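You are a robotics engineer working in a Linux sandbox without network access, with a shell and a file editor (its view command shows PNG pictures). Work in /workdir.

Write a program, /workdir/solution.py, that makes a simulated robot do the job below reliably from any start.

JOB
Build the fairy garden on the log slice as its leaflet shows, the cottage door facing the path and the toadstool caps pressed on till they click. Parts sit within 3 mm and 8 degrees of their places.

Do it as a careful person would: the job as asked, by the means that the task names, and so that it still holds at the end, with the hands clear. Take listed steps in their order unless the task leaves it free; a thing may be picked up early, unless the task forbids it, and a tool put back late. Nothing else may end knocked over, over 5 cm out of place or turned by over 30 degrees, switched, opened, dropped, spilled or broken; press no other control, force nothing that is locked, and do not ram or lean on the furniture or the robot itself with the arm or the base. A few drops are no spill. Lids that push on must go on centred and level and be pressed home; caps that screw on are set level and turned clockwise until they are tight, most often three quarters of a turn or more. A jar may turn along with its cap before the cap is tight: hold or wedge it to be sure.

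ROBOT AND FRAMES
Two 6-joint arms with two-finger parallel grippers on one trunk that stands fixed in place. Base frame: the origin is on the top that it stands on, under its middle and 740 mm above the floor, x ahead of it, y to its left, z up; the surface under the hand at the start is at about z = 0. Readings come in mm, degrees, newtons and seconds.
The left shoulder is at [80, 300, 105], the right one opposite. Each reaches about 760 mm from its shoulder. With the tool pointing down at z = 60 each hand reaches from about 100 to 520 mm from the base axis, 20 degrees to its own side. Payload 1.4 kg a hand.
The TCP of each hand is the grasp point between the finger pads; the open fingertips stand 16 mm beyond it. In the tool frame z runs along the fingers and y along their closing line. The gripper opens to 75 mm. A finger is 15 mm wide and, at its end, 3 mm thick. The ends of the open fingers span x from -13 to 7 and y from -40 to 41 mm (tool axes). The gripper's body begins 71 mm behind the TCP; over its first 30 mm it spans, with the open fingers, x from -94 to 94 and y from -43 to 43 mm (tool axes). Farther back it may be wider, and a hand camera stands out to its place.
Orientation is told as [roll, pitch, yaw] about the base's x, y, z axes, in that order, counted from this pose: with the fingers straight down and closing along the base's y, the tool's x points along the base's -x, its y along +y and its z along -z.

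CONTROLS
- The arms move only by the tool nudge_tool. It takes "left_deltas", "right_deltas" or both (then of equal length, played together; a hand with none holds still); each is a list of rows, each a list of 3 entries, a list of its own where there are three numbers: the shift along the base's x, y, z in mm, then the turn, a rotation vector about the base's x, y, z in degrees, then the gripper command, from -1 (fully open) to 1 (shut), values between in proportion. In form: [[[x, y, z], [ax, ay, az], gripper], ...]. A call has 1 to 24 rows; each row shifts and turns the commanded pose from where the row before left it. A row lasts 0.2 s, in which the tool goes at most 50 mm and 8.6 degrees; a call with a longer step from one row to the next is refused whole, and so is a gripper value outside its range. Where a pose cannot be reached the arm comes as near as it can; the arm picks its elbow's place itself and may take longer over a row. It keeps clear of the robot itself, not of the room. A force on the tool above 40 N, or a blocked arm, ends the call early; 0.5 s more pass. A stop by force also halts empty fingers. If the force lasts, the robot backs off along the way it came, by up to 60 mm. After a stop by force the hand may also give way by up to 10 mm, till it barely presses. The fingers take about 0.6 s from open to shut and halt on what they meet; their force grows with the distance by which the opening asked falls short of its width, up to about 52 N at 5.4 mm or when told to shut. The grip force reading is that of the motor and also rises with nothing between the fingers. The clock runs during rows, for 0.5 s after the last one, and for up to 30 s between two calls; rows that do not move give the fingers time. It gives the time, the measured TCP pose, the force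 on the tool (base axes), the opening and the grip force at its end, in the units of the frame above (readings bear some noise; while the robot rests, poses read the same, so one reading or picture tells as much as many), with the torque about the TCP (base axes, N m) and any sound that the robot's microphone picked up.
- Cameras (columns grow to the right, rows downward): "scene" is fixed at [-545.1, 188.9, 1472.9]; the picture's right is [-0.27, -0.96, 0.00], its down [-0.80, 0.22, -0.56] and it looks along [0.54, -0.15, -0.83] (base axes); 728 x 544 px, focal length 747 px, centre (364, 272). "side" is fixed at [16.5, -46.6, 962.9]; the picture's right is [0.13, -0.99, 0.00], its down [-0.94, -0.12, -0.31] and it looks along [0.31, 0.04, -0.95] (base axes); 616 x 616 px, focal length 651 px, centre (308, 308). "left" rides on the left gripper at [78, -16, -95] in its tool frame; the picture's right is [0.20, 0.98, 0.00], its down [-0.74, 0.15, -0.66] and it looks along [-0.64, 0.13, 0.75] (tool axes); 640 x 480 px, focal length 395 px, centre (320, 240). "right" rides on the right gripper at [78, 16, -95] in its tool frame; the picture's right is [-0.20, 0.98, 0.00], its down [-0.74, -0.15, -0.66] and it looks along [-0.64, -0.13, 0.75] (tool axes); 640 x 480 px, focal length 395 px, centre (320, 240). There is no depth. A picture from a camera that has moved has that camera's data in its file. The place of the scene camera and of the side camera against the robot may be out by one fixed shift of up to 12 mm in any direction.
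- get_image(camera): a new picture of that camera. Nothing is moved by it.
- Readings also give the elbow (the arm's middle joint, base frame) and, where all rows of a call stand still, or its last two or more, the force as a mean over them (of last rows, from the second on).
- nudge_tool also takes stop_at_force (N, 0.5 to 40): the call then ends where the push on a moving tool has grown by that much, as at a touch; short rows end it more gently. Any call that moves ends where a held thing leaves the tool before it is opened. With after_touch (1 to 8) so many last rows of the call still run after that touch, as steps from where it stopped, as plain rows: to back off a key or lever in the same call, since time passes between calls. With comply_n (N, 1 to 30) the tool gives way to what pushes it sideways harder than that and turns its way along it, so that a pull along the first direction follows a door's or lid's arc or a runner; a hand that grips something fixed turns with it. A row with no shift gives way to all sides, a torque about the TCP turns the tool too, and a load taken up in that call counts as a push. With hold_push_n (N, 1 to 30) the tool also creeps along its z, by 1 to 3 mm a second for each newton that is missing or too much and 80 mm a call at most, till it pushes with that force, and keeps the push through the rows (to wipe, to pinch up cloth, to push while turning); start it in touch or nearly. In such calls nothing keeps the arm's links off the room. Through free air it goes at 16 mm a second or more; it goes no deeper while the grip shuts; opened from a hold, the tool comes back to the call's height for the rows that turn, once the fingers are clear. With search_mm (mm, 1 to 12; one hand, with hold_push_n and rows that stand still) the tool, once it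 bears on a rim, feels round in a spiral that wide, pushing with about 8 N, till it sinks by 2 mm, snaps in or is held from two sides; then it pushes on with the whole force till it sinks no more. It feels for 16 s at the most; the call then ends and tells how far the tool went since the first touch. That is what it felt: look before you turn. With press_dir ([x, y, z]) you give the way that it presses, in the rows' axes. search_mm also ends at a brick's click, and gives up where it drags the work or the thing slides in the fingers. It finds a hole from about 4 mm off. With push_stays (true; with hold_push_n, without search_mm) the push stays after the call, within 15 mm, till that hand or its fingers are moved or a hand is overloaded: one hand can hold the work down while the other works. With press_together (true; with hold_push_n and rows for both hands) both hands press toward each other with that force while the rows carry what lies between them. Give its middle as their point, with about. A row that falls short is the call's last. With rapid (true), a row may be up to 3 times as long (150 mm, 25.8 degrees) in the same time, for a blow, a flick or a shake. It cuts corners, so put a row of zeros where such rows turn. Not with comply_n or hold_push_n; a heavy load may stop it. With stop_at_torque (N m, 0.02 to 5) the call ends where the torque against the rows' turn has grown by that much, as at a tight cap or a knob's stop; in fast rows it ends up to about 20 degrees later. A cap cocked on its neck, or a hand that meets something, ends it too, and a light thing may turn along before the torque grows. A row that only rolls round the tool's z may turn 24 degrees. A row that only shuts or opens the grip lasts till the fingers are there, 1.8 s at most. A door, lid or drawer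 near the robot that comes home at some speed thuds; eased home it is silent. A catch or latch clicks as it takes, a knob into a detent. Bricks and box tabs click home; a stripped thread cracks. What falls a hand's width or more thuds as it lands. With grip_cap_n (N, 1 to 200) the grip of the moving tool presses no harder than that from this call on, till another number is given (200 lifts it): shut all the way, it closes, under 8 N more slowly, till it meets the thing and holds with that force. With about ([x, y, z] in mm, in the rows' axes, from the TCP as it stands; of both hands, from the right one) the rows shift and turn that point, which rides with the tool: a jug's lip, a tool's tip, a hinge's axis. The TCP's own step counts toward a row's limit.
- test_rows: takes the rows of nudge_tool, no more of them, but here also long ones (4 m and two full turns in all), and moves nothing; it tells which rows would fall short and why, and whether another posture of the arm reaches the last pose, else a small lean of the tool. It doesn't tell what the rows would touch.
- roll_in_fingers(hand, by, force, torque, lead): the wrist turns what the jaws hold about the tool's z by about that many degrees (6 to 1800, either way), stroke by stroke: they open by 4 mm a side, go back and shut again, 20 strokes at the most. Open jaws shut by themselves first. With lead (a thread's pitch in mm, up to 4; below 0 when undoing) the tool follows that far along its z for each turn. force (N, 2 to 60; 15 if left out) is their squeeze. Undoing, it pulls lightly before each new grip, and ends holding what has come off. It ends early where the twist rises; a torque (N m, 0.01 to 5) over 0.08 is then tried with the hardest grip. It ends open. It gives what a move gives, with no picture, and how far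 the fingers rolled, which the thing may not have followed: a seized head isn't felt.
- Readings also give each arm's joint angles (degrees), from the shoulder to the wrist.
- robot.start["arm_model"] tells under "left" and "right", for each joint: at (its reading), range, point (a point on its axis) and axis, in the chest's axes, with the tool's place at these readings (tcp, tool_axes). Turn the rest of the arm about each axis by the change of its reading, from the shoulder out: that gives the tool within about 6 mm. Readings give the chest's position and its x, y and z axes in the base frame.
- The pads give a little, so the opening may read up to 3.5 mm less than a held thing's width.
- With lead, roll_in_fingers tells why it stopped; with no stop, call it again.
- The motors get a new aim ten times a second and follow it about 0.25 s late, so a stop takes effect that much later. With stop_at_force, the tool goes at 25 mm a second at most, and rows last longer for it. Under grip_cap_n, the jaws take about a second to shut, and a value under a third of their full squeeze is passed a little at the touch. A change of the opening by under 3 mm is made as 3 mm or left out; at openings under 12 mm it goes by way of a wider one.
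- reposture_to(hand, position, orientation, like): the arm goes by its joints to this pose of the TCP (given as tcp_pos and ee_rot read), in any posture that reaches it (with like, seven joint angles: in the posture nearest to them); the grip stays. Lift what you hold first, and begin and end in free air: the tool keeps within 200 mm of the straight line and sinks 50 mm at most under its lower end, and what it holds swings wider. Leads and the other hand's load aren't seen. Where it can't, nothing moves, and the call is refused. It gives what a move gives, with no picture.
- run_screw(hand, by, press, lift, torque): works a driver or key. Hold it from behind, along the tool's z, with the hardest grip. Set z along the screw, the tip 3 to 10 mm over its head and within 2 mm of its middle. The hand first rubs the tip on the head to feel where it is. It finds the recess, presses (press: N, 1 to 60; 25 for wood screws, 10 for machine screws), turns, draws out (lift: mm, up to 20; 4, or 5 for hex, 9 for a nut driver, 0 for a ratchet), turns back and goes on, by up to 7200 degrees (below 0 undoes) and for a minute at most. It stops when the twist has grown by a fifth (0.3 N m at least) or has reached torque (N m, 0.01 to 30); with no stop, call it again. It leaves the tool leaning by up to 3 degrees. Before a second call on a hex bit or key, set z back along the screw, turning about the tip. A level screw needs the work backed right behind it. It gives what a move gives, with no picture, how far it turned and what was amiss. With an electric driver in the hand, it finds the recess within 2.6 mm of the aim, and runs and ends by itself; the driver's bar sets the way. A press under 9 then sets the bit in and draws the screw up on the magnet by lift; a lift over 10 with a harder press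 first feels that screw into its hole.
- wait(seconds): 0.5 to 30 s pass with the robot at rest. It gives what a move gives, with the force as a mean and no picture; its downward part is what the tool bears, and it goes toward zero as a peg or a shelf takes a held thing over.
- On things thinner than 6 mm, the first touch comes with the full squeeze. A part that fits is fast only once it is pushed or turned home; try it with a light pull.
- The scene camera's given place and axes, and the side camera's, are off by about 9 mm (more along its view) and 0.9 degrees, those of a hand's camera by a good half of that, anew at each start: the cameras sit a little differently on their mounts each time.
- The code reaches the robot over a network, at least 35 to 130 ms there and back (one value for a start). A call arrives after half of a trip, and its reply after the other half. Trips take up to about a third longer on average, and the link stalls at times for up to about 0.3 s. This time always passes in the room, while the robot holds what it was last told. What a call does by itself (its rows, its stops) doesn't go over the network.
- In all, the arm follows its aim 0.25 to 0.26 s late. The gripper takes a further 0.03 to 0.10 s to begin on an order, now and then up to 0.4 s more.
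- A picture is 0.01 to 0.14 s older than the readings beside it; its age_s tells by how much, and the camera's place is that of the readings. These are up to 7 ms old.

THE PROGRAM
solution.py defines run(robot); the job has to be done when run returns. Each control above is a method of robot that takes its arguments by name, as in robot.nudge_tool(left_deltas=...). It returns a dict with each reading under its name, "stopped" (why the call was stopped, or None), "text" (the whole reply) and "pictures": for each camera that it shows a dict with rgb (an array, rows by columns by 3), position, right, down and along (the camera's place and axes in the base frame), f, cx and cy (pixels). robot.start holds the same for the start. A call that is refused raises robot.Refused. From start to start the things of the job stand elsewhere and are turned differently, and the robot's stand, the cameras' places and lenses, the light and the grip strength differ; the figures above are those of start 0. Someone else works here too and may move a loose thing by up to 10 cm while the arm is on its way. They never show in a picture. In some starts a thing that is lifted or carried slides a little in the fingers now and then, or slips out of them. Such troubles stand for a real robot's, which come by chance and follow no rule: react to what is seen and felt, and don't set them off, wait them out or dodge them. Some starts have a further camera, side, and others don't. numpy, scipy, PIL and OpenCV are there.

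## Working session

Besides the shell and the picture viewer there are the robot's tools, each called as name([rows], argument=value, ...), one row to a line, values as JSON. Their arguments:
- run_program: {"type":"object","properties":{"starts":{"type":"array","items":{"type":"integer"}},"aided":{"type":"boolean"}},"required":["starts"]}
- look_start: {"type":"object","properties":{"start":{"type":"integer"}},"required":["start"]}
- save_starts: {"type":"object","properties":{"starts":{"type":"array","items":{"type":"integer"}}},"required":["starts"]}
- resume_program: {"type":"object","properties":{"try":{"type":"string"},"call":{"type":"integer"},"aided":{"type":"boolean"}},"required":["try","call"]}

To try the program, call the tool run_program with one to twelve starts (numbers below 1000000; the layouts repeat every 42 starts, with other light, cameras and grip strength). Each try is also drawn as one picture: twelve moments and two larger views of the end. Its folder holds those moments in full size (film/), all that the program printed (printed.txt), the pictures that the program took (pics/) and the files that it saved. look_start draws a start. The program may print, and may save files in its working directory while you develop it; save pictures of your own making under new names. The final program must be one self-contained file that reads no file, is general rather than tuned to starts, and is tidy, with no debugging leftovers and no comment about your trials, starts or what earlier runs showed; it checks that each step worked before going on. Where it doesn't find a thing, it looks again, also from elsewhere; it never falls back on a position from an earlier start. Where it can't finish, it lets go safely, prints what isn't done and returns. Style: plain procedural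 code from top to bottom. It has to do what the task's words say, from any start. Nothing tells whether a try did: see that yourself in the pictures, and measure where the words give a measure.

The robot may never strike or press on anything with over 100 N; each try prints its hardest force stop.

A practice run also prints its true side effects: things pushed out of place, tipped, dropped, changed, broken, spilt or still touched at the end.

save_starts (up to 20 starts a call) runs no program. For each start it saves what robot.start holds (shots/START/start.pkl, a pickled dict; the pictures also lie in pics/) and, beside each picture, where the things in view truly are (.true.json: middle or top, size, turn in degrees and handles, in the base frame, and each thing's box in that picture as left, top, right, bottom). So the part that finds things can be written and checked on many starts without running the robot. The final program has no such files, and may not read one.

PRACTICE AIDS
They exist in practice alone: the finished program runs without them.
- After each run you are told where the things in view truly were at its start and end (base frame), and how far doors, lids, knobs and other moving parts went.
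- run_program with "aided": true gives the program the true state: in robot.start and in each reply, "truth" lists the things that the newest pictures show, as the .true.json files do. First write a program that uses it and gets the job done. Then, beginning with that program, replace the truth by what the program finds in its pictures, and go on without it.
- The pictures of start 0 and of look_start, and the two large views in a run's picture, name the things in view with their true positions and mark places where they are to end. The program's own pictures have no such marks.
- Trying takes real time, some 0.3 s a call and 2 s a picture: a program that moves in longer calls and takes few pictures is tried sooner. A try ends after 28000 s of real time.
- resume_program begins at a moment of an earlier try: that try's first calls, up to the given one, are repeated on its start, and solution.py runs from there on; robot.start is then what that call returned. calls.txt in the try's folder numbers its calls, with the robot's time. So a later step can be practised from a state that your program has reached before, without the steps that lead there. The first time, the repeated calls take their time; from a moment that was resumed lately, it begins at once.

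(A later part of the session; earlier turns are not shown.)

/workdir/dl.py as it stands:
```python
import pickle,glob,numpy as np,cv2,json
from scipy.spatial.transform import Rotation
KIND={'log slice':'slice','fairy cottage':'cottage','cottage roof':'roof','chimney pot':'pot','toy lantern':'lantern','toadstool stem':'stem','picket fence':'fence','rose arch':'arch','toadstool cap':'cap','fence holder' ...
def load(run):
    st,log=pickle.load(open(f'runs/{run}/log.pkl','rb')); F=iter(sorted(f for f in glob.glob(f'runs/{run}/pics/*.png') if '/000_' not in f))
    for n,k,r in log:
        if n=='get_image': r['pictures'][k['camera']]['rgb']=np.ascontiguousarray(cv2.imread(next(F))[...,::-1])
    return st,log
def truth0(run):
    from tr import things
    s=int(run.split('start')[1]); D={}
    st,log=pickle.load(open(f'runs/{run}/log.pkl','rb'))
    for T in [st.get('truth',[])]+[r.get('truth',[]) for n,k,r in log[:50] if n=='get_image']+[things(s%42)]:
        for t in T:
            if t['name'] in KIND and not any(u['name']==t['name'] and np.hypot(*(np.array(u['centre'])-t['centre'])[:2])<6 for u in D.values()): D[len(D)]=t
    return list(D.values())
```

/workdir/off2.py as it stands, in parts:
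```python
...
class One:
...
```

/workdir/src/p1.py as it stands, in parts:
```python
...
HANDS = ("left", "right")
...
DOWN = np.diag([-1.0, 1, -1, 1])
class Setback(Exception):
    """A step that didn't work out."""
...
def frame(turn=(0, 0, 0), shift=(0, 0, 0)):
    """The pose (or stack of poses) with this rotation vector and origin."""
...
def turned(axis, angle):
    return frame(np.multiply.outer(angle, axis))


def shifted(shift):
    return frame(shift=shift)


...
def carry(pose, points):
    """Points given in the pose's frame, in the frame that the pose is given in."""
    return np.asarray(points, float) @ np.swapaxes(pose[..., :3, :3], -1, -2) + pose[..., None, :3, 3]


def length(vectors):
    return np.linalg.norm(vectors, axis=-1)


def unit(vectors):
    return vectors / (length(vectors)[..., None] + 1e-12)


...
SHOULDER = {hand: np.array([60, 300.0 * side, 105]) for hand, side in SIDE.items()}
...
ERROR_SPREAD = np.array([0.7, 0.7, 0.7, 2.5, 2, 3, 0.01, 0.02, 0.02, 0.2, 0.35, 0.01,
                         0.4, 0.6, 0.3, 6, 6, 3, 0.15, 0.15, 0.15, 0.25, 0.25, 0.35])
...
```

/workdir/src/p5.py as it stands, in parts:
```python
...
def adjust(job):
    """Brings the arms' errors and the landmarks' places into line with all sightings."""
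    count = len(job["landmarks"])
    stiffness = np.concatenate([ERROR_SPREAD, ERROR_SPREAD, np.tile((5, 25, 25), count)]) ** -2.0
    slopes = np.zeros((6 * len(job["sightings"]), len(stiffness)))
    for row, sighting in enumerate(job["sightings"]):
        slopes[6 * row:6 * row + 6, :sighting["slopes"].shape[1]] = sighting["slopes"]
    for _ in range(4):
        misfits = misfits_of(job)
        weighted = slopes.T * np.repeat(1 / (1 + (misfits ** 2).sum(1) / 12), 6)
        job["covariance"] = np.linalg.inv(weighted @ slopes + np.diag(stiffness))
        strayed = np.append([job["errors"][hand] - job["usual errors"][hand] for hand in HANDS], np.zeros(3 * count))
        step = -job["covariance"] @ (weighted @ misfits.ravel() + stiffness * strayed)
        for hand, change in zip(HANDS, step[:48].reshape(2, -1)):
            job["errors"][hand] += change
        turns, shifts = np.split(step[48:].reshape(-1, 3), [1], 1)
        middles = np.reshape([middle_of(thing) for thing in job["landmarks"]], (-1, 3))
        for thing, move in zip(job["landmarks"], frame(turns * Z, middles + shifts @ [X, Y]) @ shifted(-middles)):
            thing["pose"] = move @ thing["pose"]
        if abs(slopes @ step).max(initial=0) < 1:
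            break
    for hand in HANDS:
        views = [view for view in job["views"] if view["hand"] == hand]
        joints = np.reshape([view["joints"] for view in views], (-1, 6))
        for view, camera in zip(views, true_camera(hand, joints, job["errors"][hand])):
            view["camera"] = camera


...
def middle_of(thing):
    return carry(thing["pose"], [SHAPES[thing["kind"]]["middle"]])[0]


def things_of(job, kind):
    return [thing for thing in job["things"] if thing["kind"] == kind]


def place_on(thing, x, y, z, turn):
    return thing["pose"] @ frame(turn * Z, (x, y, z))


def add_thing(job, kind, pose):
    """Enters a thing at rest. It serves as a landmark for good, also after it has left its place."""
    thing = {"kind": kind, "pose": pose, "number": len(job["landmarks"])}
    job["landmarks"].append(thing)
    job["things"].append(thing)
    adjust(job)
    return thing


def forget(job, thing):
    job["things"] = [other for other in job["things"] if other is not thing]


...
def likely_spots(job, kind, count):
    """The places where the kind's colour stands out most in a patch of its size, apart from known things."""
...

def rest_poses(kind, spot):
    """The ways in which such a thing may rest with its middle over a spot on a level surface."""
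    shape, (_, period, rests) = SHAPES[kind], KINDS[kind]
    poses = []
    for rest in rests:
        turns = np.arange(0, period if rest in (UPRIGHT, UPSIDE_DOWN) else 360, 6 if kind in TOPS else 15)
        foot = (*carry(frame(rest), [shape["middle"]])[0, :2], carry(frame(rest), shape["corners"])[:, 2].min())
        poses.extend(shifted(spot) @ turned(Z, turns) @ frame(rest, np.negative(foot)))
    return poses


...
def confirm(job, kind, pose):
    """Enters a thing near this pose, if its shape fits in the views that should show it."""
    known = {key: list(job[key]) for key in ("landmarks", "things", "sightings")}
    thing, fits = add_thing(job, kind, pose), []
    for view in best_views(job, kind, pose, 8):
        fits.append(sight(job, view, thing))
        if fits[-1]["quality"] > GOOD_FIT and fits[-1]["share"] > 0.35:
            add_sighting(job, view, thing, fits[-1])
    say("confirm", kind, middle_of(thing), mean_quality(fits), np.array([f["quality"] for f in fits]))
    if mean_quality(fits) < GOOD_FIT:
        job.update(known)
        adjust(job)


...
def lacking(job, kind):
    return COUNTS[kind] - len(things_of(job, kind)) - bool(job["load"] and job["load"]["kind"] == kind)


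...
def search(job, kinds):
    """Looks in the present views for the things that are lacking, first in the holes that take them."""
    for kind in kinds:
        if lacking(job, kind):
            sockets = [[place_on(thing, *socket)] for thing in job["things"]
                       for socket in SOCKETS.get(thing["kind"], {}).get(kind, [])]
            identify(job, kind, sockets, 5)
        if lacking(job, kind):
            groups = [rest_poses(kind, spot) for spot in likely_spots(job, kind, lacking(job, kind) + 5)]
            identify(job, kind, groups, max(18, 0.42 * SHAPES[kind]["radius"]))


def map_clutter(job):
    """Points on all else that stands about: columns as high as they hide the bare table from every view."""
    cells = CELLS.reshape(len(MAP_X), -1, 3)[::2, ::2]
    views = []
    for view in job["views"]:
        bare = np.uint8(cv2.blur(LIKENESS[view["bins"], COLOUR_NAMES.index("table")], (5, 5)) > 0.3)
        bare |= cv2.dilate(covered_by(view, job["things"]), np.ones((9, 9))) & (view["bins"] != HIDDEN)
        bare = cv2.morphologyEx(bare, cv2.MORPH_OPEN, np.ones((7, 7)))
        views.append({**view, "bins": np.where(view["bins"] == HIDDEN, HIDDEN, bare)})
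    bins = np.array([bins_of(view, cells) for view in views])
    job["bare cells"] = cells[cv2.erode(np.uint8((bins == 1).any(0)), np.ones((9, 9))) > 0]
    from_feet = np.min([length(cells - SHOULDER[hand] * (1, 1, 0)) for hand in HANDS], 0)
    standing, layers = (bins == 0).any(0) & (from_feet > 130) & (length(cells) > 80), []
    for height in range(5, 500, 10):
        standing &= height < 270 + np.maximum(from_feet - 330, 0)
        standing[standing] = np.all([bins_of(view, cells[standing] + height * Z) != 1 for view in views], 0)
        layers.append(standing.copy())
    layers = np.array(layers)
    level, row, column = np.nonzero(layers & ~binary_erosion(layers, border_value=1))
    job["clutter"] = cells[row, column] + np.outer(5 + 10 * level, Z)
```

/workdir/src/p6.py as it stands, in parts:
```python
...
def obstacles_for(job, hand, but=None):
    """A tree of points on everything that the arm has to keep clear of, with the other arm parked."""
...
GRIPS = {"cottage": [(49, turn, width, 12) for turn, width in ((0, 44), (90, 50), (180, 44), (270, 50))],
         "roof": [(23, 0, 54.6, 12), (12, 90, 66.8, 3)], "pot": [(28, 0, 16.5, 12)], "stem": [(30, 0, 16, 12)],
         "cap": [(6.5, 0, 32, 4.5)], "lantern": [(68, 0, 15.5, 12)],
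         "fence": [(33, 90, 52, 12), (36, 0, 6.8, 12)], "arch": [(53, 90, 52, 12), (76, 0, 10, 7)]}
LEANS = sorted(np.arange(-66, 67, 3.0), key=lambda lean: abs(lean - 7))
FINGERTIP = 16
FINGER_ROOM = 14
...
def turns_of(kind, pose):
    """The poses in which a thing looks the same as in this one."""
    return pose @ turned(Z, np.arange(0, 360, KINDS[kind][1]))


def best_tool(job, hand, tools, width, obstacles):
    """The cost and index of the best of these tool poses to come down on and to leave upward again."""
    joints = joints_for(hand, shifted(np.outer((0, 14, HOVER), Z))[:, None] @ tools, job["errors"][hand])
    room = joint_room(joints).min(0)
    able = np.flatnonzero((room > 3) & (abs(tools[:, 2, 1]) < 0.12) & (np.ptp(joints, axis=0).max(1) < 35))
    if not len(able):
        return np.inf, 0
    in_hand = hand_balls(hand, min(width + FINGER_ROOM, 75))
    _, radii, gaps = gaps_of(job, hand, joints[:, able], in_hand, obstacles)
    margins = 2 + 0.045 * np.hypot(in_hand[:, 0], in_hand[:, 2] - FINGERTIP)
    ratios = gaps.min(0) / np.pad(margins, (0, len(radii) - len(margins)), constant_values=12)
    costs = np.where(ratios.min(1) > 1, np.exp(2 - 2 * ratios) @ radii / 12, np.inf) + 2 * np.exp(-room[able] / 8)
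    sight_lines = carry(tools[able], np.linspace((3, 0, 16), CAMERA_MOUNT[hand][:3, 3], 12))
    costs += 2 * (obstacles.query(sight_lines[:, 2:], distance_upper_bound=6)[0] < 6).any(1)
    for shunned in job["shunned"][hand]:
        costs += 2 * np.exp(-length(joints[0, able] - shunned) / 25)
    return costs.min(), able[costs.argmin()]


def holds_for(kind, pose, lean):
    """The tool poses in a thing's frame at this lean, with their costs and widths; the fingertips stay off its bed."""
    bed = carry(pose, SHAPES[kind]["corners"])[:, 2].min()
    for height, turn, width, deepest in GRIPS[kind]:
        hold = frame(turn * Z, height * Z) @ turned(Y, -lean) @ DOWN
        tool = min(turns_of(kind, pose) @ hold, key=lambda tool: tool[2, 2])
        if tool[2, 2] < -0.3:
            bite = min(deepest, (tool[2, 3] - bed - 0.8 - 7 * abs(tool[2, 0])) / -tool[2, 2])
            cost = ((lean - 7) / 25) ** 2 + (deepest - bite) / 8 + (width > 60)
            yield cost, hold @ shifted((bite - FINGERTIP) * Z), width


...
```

```bash
cd /workdir; python - <<'E'
p='/workdir/src/p6.py'; s=open(p).read()
s=s[:s.index("def holds_for")]+'''def holds_for(kind, poses):
    """Tool poses in a thing's frame that come from above at all these poses of it, the least leaning first."""
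    holds = []
    for height, turn, width, deepest in GRIPS[kind]:
        leaning = frame(turn * Z, height * Z) @ turned(Y, np.arange(-180, 180, 3.0)) @ DOWN
        costs, bites = np.full(len(leaning), 1.0 * (width > 60)), np.full(len(leaning), 1.0 * deepest)
        for pose in poses:
            tools = turns_of(kind, pose)[:, None] @ leaning
            tools = tools[tools[..., 2, 2].argmin(0), range(len(leaning))]
            leans = np.degrees(np.arctan2(-tools[:, 2, 0], -tools[:, 2, 2]))
            costs += np.where(abs(leans) < 67, ((leans - 7) / 35) ** 2, np.inf)
            above = tools[:, 2, 3] - carry(pose, SHAPES[kind]["corners"])[:, 2].min()
            bites = np.minimum(bites, (above - 0.8 - 7 * abs(tools[:, 2, 0])) / np.maximum(-tools[:, 2, 2], 0.1))
        holds += [(cost + (deepest - bite) / 8, hold @ shifted((bite - FINGERTIP) * Z), width)
                  for cost, bite, hold in zip(costs, bites, leaning) if cost < np.inf]
    return sorted(holds, key=lambda hold: hold[0])


def plan_grasp(job, thing, start, goal, ceiling=np.inf):
    """The cheapest grasp with which one hand could take a thing from start to goal; none unless under the ceiling."""
    kind, best = thing["kind"], {"cost": ceiling}
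    obstacles = {hand: obstacles_for(job, hand, thing) for hand in HANDS}
    for lean_cost, hold, width in holds_for(kind, (start, goal)):
        for hand in HANDS:
            cost, tools = lean_cost, []
            for pose in (start, goal):
                if cost < best["cost"] - 0.3:
                    more, tool = best_tool(job, hand, turns_of(kind, pose) @ hold, width, obstacles[hand])
                    cost, tools = cost + more, tools + [tool]
            if len(tools) == 2 and cost < best["cost"]:
                best = {"cost": cost, "hand": hand, "hold": hold, "width": width, "tool": tools[0], "goal": goal}
    return best


def free_spots(job, thing, goal, count):
    """Bare places on the table with room around them, handy for the arms that are nearest to the thing and goal."""
    cells = job["bare cells"]
    room = obstacles_for(job, "left", thing).query(cells + 20 * Z, distance_upper_bound=130)[0]
    costs = np.where(room > 55, job["random"].normal(0, 15, len(cells)) - 2 * np.minimum(room, 130), np.inf)
    for pose in (thing["pose"], goal):
        shoulder = min(SHOULDER.values(), key=lambda shoulder: length(shoulder - pose[:3, 3]))
        costs += np.maximum(abs(length((cells - shoulder)[:, :2]) - 330), 50)
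    for _ in range(count):
        spot = cells[costs.argmin()]
        costs[length(cells - spot) < 110] = np.inf
        yield spot


def plan_move(job, thing, goal):
    """A grasp that takes a thing to the goal or, where that is awkward, to a stop from which it goes better."""
    kind, start = thing["kind"], thing["pose"]
    best = plan_grasp(job, thing, start, goal)
    total = best["cost"] - 3
    for spot in free_spots(job, thing, goal, 3 * (total > 1.5)):
        stops = rest_poses(kind, spot, 45)
        stops = [stop for stop in stops if stop[2, 2] > 0.99 and start[2, 2] > -0.5] or stops
        stops += [stop for stop in rest_poses(kind, spot, 45) if start[2, 2] < 0.9 and abs(stop[2, 2]) < 0.2
                  and abs(stop[2, :3] @ start[2, :3]) > 0.9]
        for stop in stops:
            second = plan_grasp(job, thing, stop, goal, total - 1)
            if "hand" in second:
                first = plan_grasp(job, thing, start, stop, total - second["cost"])
                if "hand" in first:
                    best, total = first, first["cost"] + second["cost"] - 1
    if "hand" not in best:
        raise Setback(f"no grasp was found for the {kind}")
    return best
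'''
s=s.replace('''LEANS = sorted(np.arange(-66, 67, 3.0), key=lambda lean: abs(lean - 7))
''','')
s=s.replace('''"""The cost and index of the best of these tool poses to come down on and to leave upward again."""''','''"""The best of these tool poses to come down to and to leave upward again, after its cost."""''')
s=s.replace("        return np.inf, 0\n","        return np.inf, None\n").replace("return costs.min(), able[costs.argmin()]","return costs.min(), tools[able[costs.argmin()]]")
open(p,'w').write(s)
p='/workdir/src/p5.py'; s=open(p).read()
s=s.replace('def rest_poses(kind, spot):','def rest_poses(kind, spot, step):').replace("else 360, 6 if kind in TOPS else 15)","else 360, step)")
s=s.replace('''            groups = [rest_poses(kind, spot) for spot in likely_spots(job, kind, lacking(job, kind) + 5)]
''','''            spots = likely_spots(job, kind, lacking(job, kind) + 5)
            groups = [rest_poses(kind, spot, 6 if kind in TOPS else 15) for spot in spots]
''')
s=s.replace('''def add_thing(job, kind, pose):
    """Enters a thing at rest. It serves as a landmark for good, also after it has left its place."""
    thing = {"kind": kind, "pose": pose, "number": len(job["landmarks"])}''','''def add_thing(job, kind, pose, doubt):
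    """Enters a thing at rest, doubt mm from this pose. It remains a landmark also after it has left its place."""
    thing = {"kind": kind, "pose": pose, "number": len(job["landmarks"]), "doubt": (5, doubt, doubt)}''')
s=s.replace("add_thing(job, kind, pose), []","add_thing(job, kind, pose, 15), []")
s=s.replace("np.concatenate([ERROR_SPREAD, ERROR_SPREAD, np.tile((5, 25, 25), count)]) ** -2.0",'np.concatenate([ERROR_SPREAD] * 2 + [thing["doubt"] for thing in job["landmarks"]]) ** -2.0')
s=s.replace('''    for height in range(5, 500, 10):
        standing &= height < 270 + np.maximum(from_feet - 330, 0)
''','''    limits = np.minimum(270 + np.maximum(from_feet - 330, 0), leaflet_heights(job, cells, standing))
    for height in range(5, 500, 10):
        standing &= height < limits
''')
s=s.replace('''def map_clutter(job):''','''def leaflet_heights(job, cells, standing):
    """How high the cells can be taken where the leaflet, the nearest broad thing, leans away from the slice."""
    _, labels, sizes, _ = cv2.connectedComponentsWithStats(np.uint8(standing))
    offsets = (cells - middle_of(things_of(job, "slice")[0]))[..., :2]
    broad = offsets[standing & (sizes[labels, cv2.CC_STAT_AREA] > 300)]
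    nearest = length(broad).min(initial=1e3)
    depths = offsets @ unit(broad[length(broad) < nearest + 15].sum(0)) - nearest
    return np.where((length(offsets) < nearest + 150) & (depths > -10), 50 + depths / 0.3, np.inf)


def map_clutter(job):''')
open(p,'w').write(s)
E
cat > mock.py <<'E'
from off2 import *
import off2
ORDER=('cottage','roof','pot','stem','cap','lantern','fence','arch')
f=lambda p:'%s%d:%.1f'%(p['hand'][0],np.degrees(np.arcsin(-p['tool'][2,0])),p['cost']) if p['cost']<99 else 'INF'
for s in sys.argv[1:]:
    job=pickle.load(open(f'v/job{s}.pkl','rb')); job['robot']=One(); job['robot'].Refused=ValueError; job['shunned']={h:[] for h in HANDS}
    for t in job['landmarks']: t['doubt']=(5,15,15)
    map_clutter(job)
    sl=things_of(job,'slice')[0]; out=[]; t0=time.time()
    for kind in ORDER:
        loose=things_of(job,kind)
        for seat in SEATS[kind]:
            goal=place_on(sl,*seat)
            if not loose: continue
            t=loose.pop(0); t1=time.time(); o=''
            try:
                for i in range(3):
                    p=plan_move(job,t,goal); o+=' '+f(p)
                    if p['goal'] is goal: break
                    t['pose']=p['goal']; o+=' >%s'%middle_of(t).round()
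            except Setback as e: o+=' FAIL %s'%middle_of(t).round()
            if '>' in o or 'F' in o or p['cost']>2.5: out.append(kind[:4]+o+' %.0fs'%(time.time()-t1))
            forget(job,t); job['things'].append({'kind':kind,'pose':goal})
    print(s,'%.0fs'%(time.time()-t0),' | '.join(out),flush=True)
E
python mock.py 0 1 2 3 4 14 > a.log 2>&1 & python mock.py 17 19 21 24 30 34 > b.log 2>&1; wait; cat a.log b.log | cut -c1-700
```

```text
0 6s roof r29:2.6 0s | fenc r23:2.7 0s
1 4s cott r-2:2.9 0s
2 6s 
3 5s cott r-11:2.6 0s
4 7s cott l20:1.0 >[150.  70.  30.] r20:1.0 2s
14 4s 
17 5s pot l47:4.0 0s | cap FAIL [756. 422.  10.] 2s
19 13s cott r-23:3.5 0s | stem l5:2.2 >[ 50. 590.   8.] l-32:5.9 8s
21 6s cott l-14:2.7 0s | arch r62:6.0 1s
24 8s pot l38:5.2 2s | stem l50:6.1 2s | cap l44:5.3 2s
30 3s 
34 6s lant l17:2.6 1s
```

```bash
cd /workdir; wc -l src/*.py
```

```text
   31 src/dev.py
  188 src/p1.py
   43 src/p1b.py
  168 src/p2.py
   47 src/p2a.py
  125 src/p3.py
   73 src/p3a.py
   33 src/p4.py
  415 src/p5.py
  279 src/p6.py
   28 src/sv_only.py
   23 src/x1.py
 1453 total
```

```bash
cd /workdir; cat src/p1.py src/p2.py
```

```text
"""Builds the fairy garden on the log slice.

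The hand cameras do all the seeing. Every thing is modelled as a few coloured convex pieces, and its pose comes
from fitting the model's edges to a picture. The same fits calibrate the arms, whose readings are some degrees off.
Poses are 4 x 4 matrices in the base frame; lengths are in mm and angles in degrees.
"""
import cv2
import numpy as np
from scipy.ndimage import binary_erosion
from scipy.sparse.csgraph import dijkstra
from scipy.spatial import ConvexHull, cKDTree
from scipy.spatial.transform import Rotation

HANDS = ("left", "right")
OTHER = {"left": "right", "right": "left"}
SIDE = {"left": 1, "right": -1}
X, Y, Z = np.eye(3)
DOWN = np.diag([-1.0, 1, -1, 1])


class Setback(Exception):
    """A step that didn't work out."""


# ---------------------------------------------------------------- poses

def frame(turn=(0, 0, 0), shift=(0, 0, 0)):
    """The pose (or stack of poses) with this rotation vector and origin."""
    turn, shift = np.broadcast_arrays(np.radians(turn), np.asarray(shift, float))
    angle = np.linalg.norm(turn, axis=-1)[..., None, None] + 1e-12
    cross = np.zeros(turn.shape + (3,))
    cross[..., [2, 0, 1], [1, 2, 0]] = turn
    cross[..., [1, 2, 0], [2, 0, 1]] = -turn
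    cross /= angle
    pose = np.zeros(turn.shape[:-1] + (4, 4))
    pose[..., :3, :3] = np.eye(3) + np.sin(angle) * cross + (1 - np.cos(angle)) * cross @ cross
    pose[..., :3, 3] = shift
    pose[..., 3, 3] = 1
    return pose


def turned(axis, angle):
    return frame(np.multiply.outer(angle, axis))


def shifted(shift):
    return frame(shift=shift)


def inverse(pose):
    return np.linalg.inv(pose)


def twist(pose):
    """Rotation vector and origin of a pose, as six numbers."""
    turn = Rotation.from_matrix(pose[..., :3, :3].reshape(-1, 3, 3)).as_rotvec(degrees=True)
    return np.concatenate([turn.reshape(pose.shape[:-2] + (3,)), pose[..., :3, 3]], -1)


def adjoint(pose):
    """The matrix that carries a small twist out of the pose's frame."""
    matrix = np.zeros(pose.shape[:-2] + (6, 6))
    matrix[..., :3, :3] = matrix[..., 3:, 3:] = pose[..., :3, :3]
    matrix[..., 3:, :3] = np.radians(np.cross(pose[..., :3, 3:], pose[..., :3, :3], axis=-2))
    return matrix


def carry(pose, points):
    """Points given in the pose's frame, in the frame that the pose is given in."""
    return np.asarray(points, float) @ np.swapaxes(pose[..., :3, :3], -1, -2) + pose[..., None, :3, 3]


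def length(vectors):
    return np.linalg.norm(vectors, axis=-1)


def unit(vectors):
    return vectors / (length(vectors)[..., None] + 1e-12)


def angle_between(first, second):
    return np.degrees(np.arccos(np.clip((unit(first) * unit(second)).sum(-1), -1, 1)))


def grid(*axes):
    """Every combination of the values along the axes, one to a row."""
    return np.stack(np.meshgrid(*axes, indexing="ij"), -1).reshape(-1, len(axes)).astype(float)


# ---------------------------------------------------------------- the arms' kinematics

JOINT_LOW = np.array([-148, -88, 20, -88, 2, -118.0])
JOINT_HIGH = np.array([173, 118, 175, 88, 178, 118.0])
JOINT_ZERO = np.array([0, 0, 0, 0, 90, 0.0])
JOINT_AXES = {hand: np.array([-side * Z, Y, Y, Y, -side * X, -side * Z]) for hand, side in SIDE.items()}
SHOULDER = {hand: np.array([60, 300.0 * side, 105]) for hand, side in SIDE.items()}
LINKS = {hand: np.array([SHOULDER[hand], 20 * X, 264 * Z, (-60, 0, 245), 74.5 * Z, (0, 0, 0)]) for hand in HANDS}
WRIST_TO_TCP = shifted((44, 0, 166))
CAMERA_MOUNT = {"left": frame((-34.37, -27.96, 74.69), (78, -16, -95)),
                "right": frame((-29.51, -36.25, 96.81), (78, 16, -95))}
LINK_MASSES = np.array([0, 1.2, 1.0, 0.45, 0.4, 0.7])
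LINK_MIDDLES = np.array([(0, 0, 0), (0, 0, 132), (-30, 0, 122), (0, 0, 37), (0, 0, 30), (9, 0, 81.0)])

# What the readings leave out: joint offsets, joint sag per N m, the foot's turn and shift, the camera mount's.
OFFSETS, SAG, FOOT, MOUNT = (slice(start, start + 6) for start in (0, 6, 12, 18))
USUAL_ERRORS = np.array([0, 0, 0, 0, 0, 0, 0, 0.04, 0.015, 0.42, 0.95, 0, 0, -0.8, 0, 0, 0, 0, 0, 0, 0, 0, 0, 0])
ERROR_SPREAD = np.array([0.7, 0.7, 0.7, 2.5, 2, 3, 0.01, 0.02, 0.02, 0.2, 0.35, 0.01,
                         0.4, 0.6, 0.3, 6, 6, 3, 0.15, 0.15, 0.15, 0.25, 0.25, 0.35])


def link_poses(hand, joints):
    """The poses of the six links, for one set of joint angles or a stack of them."""
    steps = frame((np.asarray(joints) - JOINT_ZERO)[..., None] * JOINT_AXES[hand], LINKS[hand])
    for index in range(1, 6):
        steps[..., index, :, :] = steps[..., index - 1, :, :] @ steps[..., index, :, :]
    return steps


def read_tool(hand, joints):
    """The tool pose that the robot reads at these joint angles."""
    return link_poses(hand, joints)[..., 5, :, :] @ WRIST_TO_TCP


def solve_joints(hand, tool):
    """The joint angles at which the robot reads this tool pose; NaN where it is too far away."""
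    side = SIDE[hand]
    wrist = (tool @ inverse(WRIST_TO_TCP))[..., :3, 3] - SHOULDER[hand]
    azimuth = np.degrees(np.arctan2(wrist[..., 1], wrist[..., 0]))
    local = turned(Z, -azimuth) @ tool
    pitch = np.arctan2(local[..., 0, 2], local[..., 2, 2]) % (2 * np.pi)
    swing = -np.degrees(np.arcsin(np.clip(local[..., 1, 2], -1, 1)))
    rest = turned(X, -swing) @ turned(Y, -np.degrees(pitch)) @ local
    roll = np.degrees(np.arctan2(rest[..., 1, 0], rest[..., 0, 0]))
    out = length(wrist[..., :2]) - 20 - 74.5 * np.sin(pitch)
    up = wrist[..., 2] - 74.5 * np.cos(pitch)
    upper, fore = 264.0, np.hypot(60, 245)
    cosine = (out ** 2 + up ** 2 - upper ** 2 - fore ** 2) / (2 * upper * fore)
    bend = np.where(abs(cosine) < 0.995, np.arccos(np.clip(cosine, -1, 1)), np.nan)
    shoulder = np.arctan2(out, up) - np.arctan2(fore * np.sin(bend), upper + fore * cosine)
    elbow = bend + np.arctan2(60, 245)
    shoulder, elbow, pitch = np.degrees([shoulder, elbow, pitch])
    return np.stack([-side * azimuth, shoulder, elbow, pitch - shoulder - elbow, 90 - side * swing, -side * roll], -1)


def joint_errors(hand, joints, errors):
    """How far the joints truly stand from their readings: offsets, and sag under the arm's weight."""
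    links = link_poses(hand, joints)
    turns, origins = links[..., :3, :3], links[..., :3, 3]
    axes = (turns @ JOINT_AXES[hand][..., None])[..., 0]
    moments = ((turns @ LINK_MIDDLES[..., None])[..., 0] + origins) * LINK_MASSES[:, None]
    beyond = np.triu(np.ones((6, 6)))
    lever = beyond @ moments - (beyond @ LINK_MASSES)[:, None] * origins
    torques = 0.00981 * (axes[..., 1] * lever[..., 0] - axes[..., 0] * lever[..., 1])
    return errors[OFFSETS] + errors[SAG] * torques


def foot_error(hand, errors):
    foot = shifted(SHOULDER[hand] * (1, 1, 0))
    return foot @ frame(errors[FOOT][:3], errors[FOOT][3:]) @ inverse(foot)


def true_links(hand, joints, errors):
    return foot_error(hand, errors) @ link_poses(hand, joints + joint_errors(hand, joints, errors))


def true_tool(hand, joints, errors):
    return true_links(hand, joints, errors)[..., 5, :, :] @ WRIST_TO_TCP


def true_mount(hand, errors):
    return CAMERA_MOUNT[hand] @ frame(errors[MOUNT][:3], errors[MOUNT][3:])


def true_camera(hand, joints, errors):
    return true_tool(hand, joints, errors) @ true_mount(hand, errors)


def joints_for(hand, tool, errors):
    """The joint readings at which the tool truly has this pose."""
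    true = solve_joints(hand, inverse(foot_error(hand, errors)) @ tool)
    first = true - joint_errors(hand, true, errors)
    return true - joint_errors(hand, first, errors)


def joint_room(joints):
    """Degrees left to the nearest joint limit; far below zero where there is no solution."""
    return np.nan_to_num(np.minimum(joints - JOINT_LOW, JOINT_HIGH - joints), nan=-1e3).min(-1)


# ---------------------------------------------------------------- shapes

def block(colour, xs, ys, zs):
    return colour, grid(xs, ys, zs)


def lathe(colour, *profile, at=(0, 0), sides=24):
    """A turned piece from its (radius, height) profile."""
    angles = np.linspace(0, 2 * np.pi, sides, endpoint=False)
    return colour, np.array([(at[0] + r * np.cos(a), at[1] + r * np.sin(a), z) for r, z in profile for a in angles])


def prism(colour, outline, ys):
    """A piece with this (x, z) outline, drawn out along y."""
    return colour, np.array([(x, y, z) for x, z in outline for y in ys], float)


def placed(piece, pose):
    return piece[0], carry(pose, piece[1])


def solid(pieces):
    """Faces, edges and extent of a shape that is made of coloured convex pieces."""
    hulls = [ConvexHull(corners) for _, corners in pieces]
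    ends, sides = [], []
    for hull in (hull for hull, (colour, _) in zip(hulls, pieces) if colour not in RAGGED):
        for index, (triangle, neighbours) in enumerate(zip(hull.simplices, hull.neighbors)):
            for corner, neighbour in enumerate(neighbours):
                normals = hull.equations[[index, neighbour], :3]
                if neighbour > index and normals[0] @ normals[1] < 0.9999:
                    ends.append(hull.points[np.delete(triangle, corner)])
                    sides.append(normals)
    faces = [np.unique(hull.equations.round(6), axis=0) for hull in hulls]
    most = max(map(len, faces))
    corners = np.concatenate([hull.points for hull in hulls])
    middles = np.array([(hull.min_bound + hull.max_bound) / 2 for hull in hulls])
    middle = (corners.min(0) + corners.max(0)) / 2
    return {"faces": np.array([np.pad(planes, ((0, most - len(planes)), (0, 0)), "edge") for planes in faces]),
            "colours": np.array([COLOUR_NAMES.index(colour) for colour, _ in pieces]),
            "middles": middles, "radii": np.array([length(h.points - m).max() for h, m in zip(hulls, middles)]),
            "pieces": [hull.points[hull.vertices] for hull in hulls], "corners": corners, "middle": middle,
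            "radius": length(corners - middle).max(), "ends": np.array(ends), "sides": np.array(sides)}


def with_skin(shape, step):
    """Adds points on the shape's surface, about a step apart."""
    low, high = shape["corners"].min(0), shape["corners"].max(0)
    skin = []
    for axis, sign in grid(range(3), (1, -1)).astype(int):
        spans = [np.linspace(a + 0.3, b - 0.3, int((b - a) / step) + 2) for a, b in zip(low, high)]
        spans[axis] = [(low if sign > 0 else high)[axis]]
        eye = shape["middle"] - 5000 * sign * np.eye(3)[axis]
        rays = unit(grid(*spans) - eye)
        depth, owner, _, normal = cast([(shape, shifted(-eye))], rays)
        skin.append((eye + rays * depth[:, None])[(owner == 0) & (abs(normal[:, axis]) > 0.5)])
    return {**shape, "skin": np.concatenate(skin)}


def cast(scene, rays):
    """What rays from the origin meet first among the (shape, pose) pairs: depth, index, colour and normal."""
    depth, owner = np.full(len(rays), 1e4), np.full(len(rays), -1)
    colour, normal = np.full(len(rays), -1), np.zeros((len(rays), 3))
    directions = unit(rays)
    for index, (shape, pose) in enumerate(scene):
        middles = carry(pose, shape["middles"])
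        along = np.maximum(directions @ middles.T, 0)
        ray, piece = np.nonzero((middles ** 2).sum(1) - along ** 2 < shape["radii"] ** 2)
        if not len(ray):
            continue
        normals = shape["faces"][..., :3] @ pose[:3, :3].T
        inside = normals @ pose[:3, 3] - shape["faces"][..., 3] - 0.04
        slope = (normals[piece] @ rays[ray, :, None])[..., 0]
        crossing = inside[piece] / np.where(slope == 0, -1e-9, slope)
        entries = np.where(slope <= 0, crossing, -1e9)
        entry = entries.max(1)
        hits = np.nonzero((entry < np.where(slope <= 0, 1e9, crossing).min(1)) & (entry > 0) & (entry < depth[ray]))[0]
        hits = hits[np.argsort(-entry[hits])]
        ray, piece = ray[hits], piece[hits]
        depth[ray], owner[ray], colour[ray] = entry[hits], index, shape["colours"][piece]
        normal[ray] = normals[piece, entries[hits].argmax(1)]
    return depth, owner, colour, normal


def half_round(radius, height, count):
    return [(radius * np.cos(a), height + radius * np.sin(a)) for a in np.linspace(0, np.pi, count)]


def pegs(colour):
    return [lathe(colour, (1.7, 0), (2.9, 1.5), (2.9, 11), at=(x, 0), sides=12) for x in (-22, 22)]


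def hole(at, radius, top):
    return lathe("dark", (radius, top - 1), (radius, top), at=at, sides=16)


def stone(number):
    corners = lathe("stone", (1, 37.5), (1, 38.8), sides=7)[1] * (10.7, 8.4, 1)
    return placed(("stone", corners), frame(23.5 * number * Z, (3 * (-1) ** number, 12 - 24 * number, 0)))


def finger_pieces(opening, depth):
    tip = [(6.9, 0.1, 15.9), (-5.3, 0.1, 15.9), (5.7, 3.1, 14.2), (-5, 2.5, 14.2)]
    waist = [(6, 0.1, -11.4), (5.8, 7.5, -11.4), (-30.1, 0.9, -11.4), (-29, 3, -11.4)]
    root = waist + np.array([(0, 0, -1), (0, 0.413, -1), (-0.92, 0.066, -1), (-0.92, 0.09, -1)]) * (depth - 11.4)
    return [("grey", (np.array(corners) + opening / 2 * Y) * (1, side, 1))
            for corners in (tip + waist, [*waist, *root]) for side in (1, -1)]


# Where the parts go, in the frame of the slice: x, y, height of the part's foot, and turn.
SEATS = {"cottage": [(0, 52, 28, 0)], "roof": [(0, 52, 80, 0)], "pot": [(0, 52, 108, 0)],
         "stem": [(-70, 60, 27, 0), (-84, 6, 27, 0), (76, 52, 27, 0)],
         "cap": [(-70, 60, 66, 0), (-84, 6, 66, 0), (76, 52, 66, 0)],
         "lantern": [(56, -6, 27, 0)], "fence": [(-66, -59, 27, -28), (66, -59, 27, 28)], "arch": [(0, -88, 27, 0)]}
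ARCH_RIMS = list(zip(half_round(18, 55, 7), half_round(26, 55, 7)))

PIECES = {
    "slice": [lathe("bark", (121, 0), (121, 36.2), sides=32), lathe("rings", (112, 34), (112, 36.8), sides=32)]
    + [hole(seat[:2], 5.2, 37) for seat in SEATS["stem"]] + [hole(SEATS["lantern"][0][:2], 4.2, 37)]
    + [hole(carry(frame(turn * Z, (x, y, 0)), [peg * X])[0, :2], 3.3, 37)
       for x, y, _, turn in SEATS["fence"] + SEATS["arch"] for peg in (-22, 22)]
    + [stone(number) for number in range(4)]
    + [lathe("leaf", (r, 36), (r, 38 + 0.6 * r), (r / 2, 38 + r), at=(x, y), sides=8)
       for x, y, r in ((-40, 96, 11), (41, 96, 12), (96, 6, 13), (-35, -17, 15))],
    "cottage": [block("cream", (-25, 25), (-22, 22), (0, 60)), block("shade", (-20, 20), (-16.5, 16.5), (59, 60.1)),
                prism("blue", [(-8.3, 11), (8.3, 11)] + half_round(8.3, 34, 7), (-22.3, -21))]
    + [block("yellow", xs, ys, (32.3, 46.2)) for side in (1, -1)
       for xs, ys in (((11.2 * side, 21.6 * side), (-22.3, -21)), ((24 * side, 25.3 * side), (-5.2, 5.2)))],
    "roof": [block("wood", (-18.5, 18.5), (-15.7, 15.7), (0, 8)), hole((0, 0), 4.2, 38.4),
             prism("brown", [(side * x, z) for side in (1, -1) for x, z in ((33.4, 8), (33.4, 12.7), (9, 38.3))],
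                   (-27.3, 27.3))],
    "pot": [lathe("orange", (2.7, 0), (3.7, 1), (3.7, 10)), lathe("orange", (7.4, 10), (7, 30.2)),
            lathe("orange", (8.5, 30.2), (8.5, 34)), lathe("black", (5.35, 33), (5.35, 34.1))],
    "stem": [lathe("white", (3.5, 0), (4.85, 1.3), (4.85, 11)), lathe("white", (8.5, 11), (7.2, 39)),
             lathe("white", (4, 39), (4, 45.7), (2.7, 47))],
    "cap": [lathe("red", (16.1, 0), (16.1, 8.1), (14.7, 11.5), (12.3, 14.5), (8.5, 17), (4, 18.4), (1, 19), sides=32)],
    "lantern": [lathe("black", (2.8, 0), (3.8, 1), (3.8, 11)), lathe("black", (7, 11), (2.8, 20.6)),
                lathe("black", (2.8, 20.6), (2.8, 57.6), sides=16), lathe("black", (6.9, 57.6), (6.9, 60.4)),
                lathe("yellow", (6.9, 60.4), (6.8, 71.5)), lathe("black", (7.9, 71.5), (7.9, 73.4), (1.8, 79.5))],
    "fence": pegs("white") + [block("white", (-22, 22), (-1.8, 1.8), (z - 2.5, z + 2.5)) for z in (18, 32)]
    + [prism("white", [(x - 4, 11.5), (x + 4, 11.5), (x + 4, 42.4), (x, 46.5), (x - 4, 42.4)], (-3.4, 3.4))
       for x in range(-22, 23, 11)],
    "arch": pegs("green") + [block("green", (18 * side, 26 * side), (-5, 5), (11, 55)) for side in (1, -1)]
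    + [prism("green", first + second, (-5, 5)) for first, second in zip(ARCH_RIMS, ARCH_RIMS[1:])],
    "fence holder": [block("wood", (-45, 45), (-62, 62), (0, 20))],
    "peg holder": [block("wood", (-105, 105), (-25, 25), (0, 20))],
}
SKIN_STEPS = {"slice": 5, "fence holder": 5, "peg holder": 5, "cottage": 3.5, "roof": 3.5}
SHAPES = {kind: with_skin(solid(pieces), SKIN_STEPS.get(kind, 2.5)) for kind, pieces in PIECES.items()}

# For each kind: its main colour, the turn about its own axis that leaves it the same, and the ways it can rest.
UPRIGHT, ON_FACE, UPSIDE_DOWN = (0, 0, 0), (90, 0, 0), (180, 0, 0)
KINDS = {
    "slice": ("rings", 360, [UPRIGHT]),
    "fence holder": ("wood", 180, [UPRIGHT]), "peg holder": ("wood", 180, [UPRIGHT]),
    "cottage": ("cream", 360, [UPRIGHT, ON_FACE, (-90, 0, 0), (0, 90, 0), (0, -90, 0), UPSIDE_DOWN]),
    "roof": ("brown", 180, [UPRIGHT, ON_FACE, (0, 28, 0), (0, 134, 0), UPSIDE_DOWN]),
    "pot": ("orange", 15, [UPRIGHT, (87, 0, 0), UPSIDE_DOWN]), "stem": ("white", 15, [UPRIGHT, (93, 0, 0)]),
    "cap": ("red", 15, [UPRIGHT, UPSIDE_DOWN]), "lantern": ("yellow", 15, [(89, 0, 0)]),
    "fence": ("white", 180, [ON_FACE]), "arch": ("green", 180, [ON_FACE]),
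}
# How many there are of each kind, in the order in which they are looked for.
COUNTS = {"slice": 1, "fence holder": 1, "peg holder": 1, "cottage": 1, "roof": 1, "stem": 3, "cap": 3, "arch": 1,
          "fence": 2, "lantern": 1, "pot": 1}
# The things that others stand on or in: the heights of their tops, and their holes.
TOPS = {"slice": 38, "fence holder": 20, "peg holder": 20}
SOCKETS = {"slice": SEATS, "fence holder": {kind: [(0, y, 9, 0) for y in (-44, 0, 44)] for kind in ("fence", "arch")},
           "peg holder": {kind: [(x, 0, 9.5, 0) for x in range(-84, 85, 42)] for kind in ("lantern", "pot")}}
```

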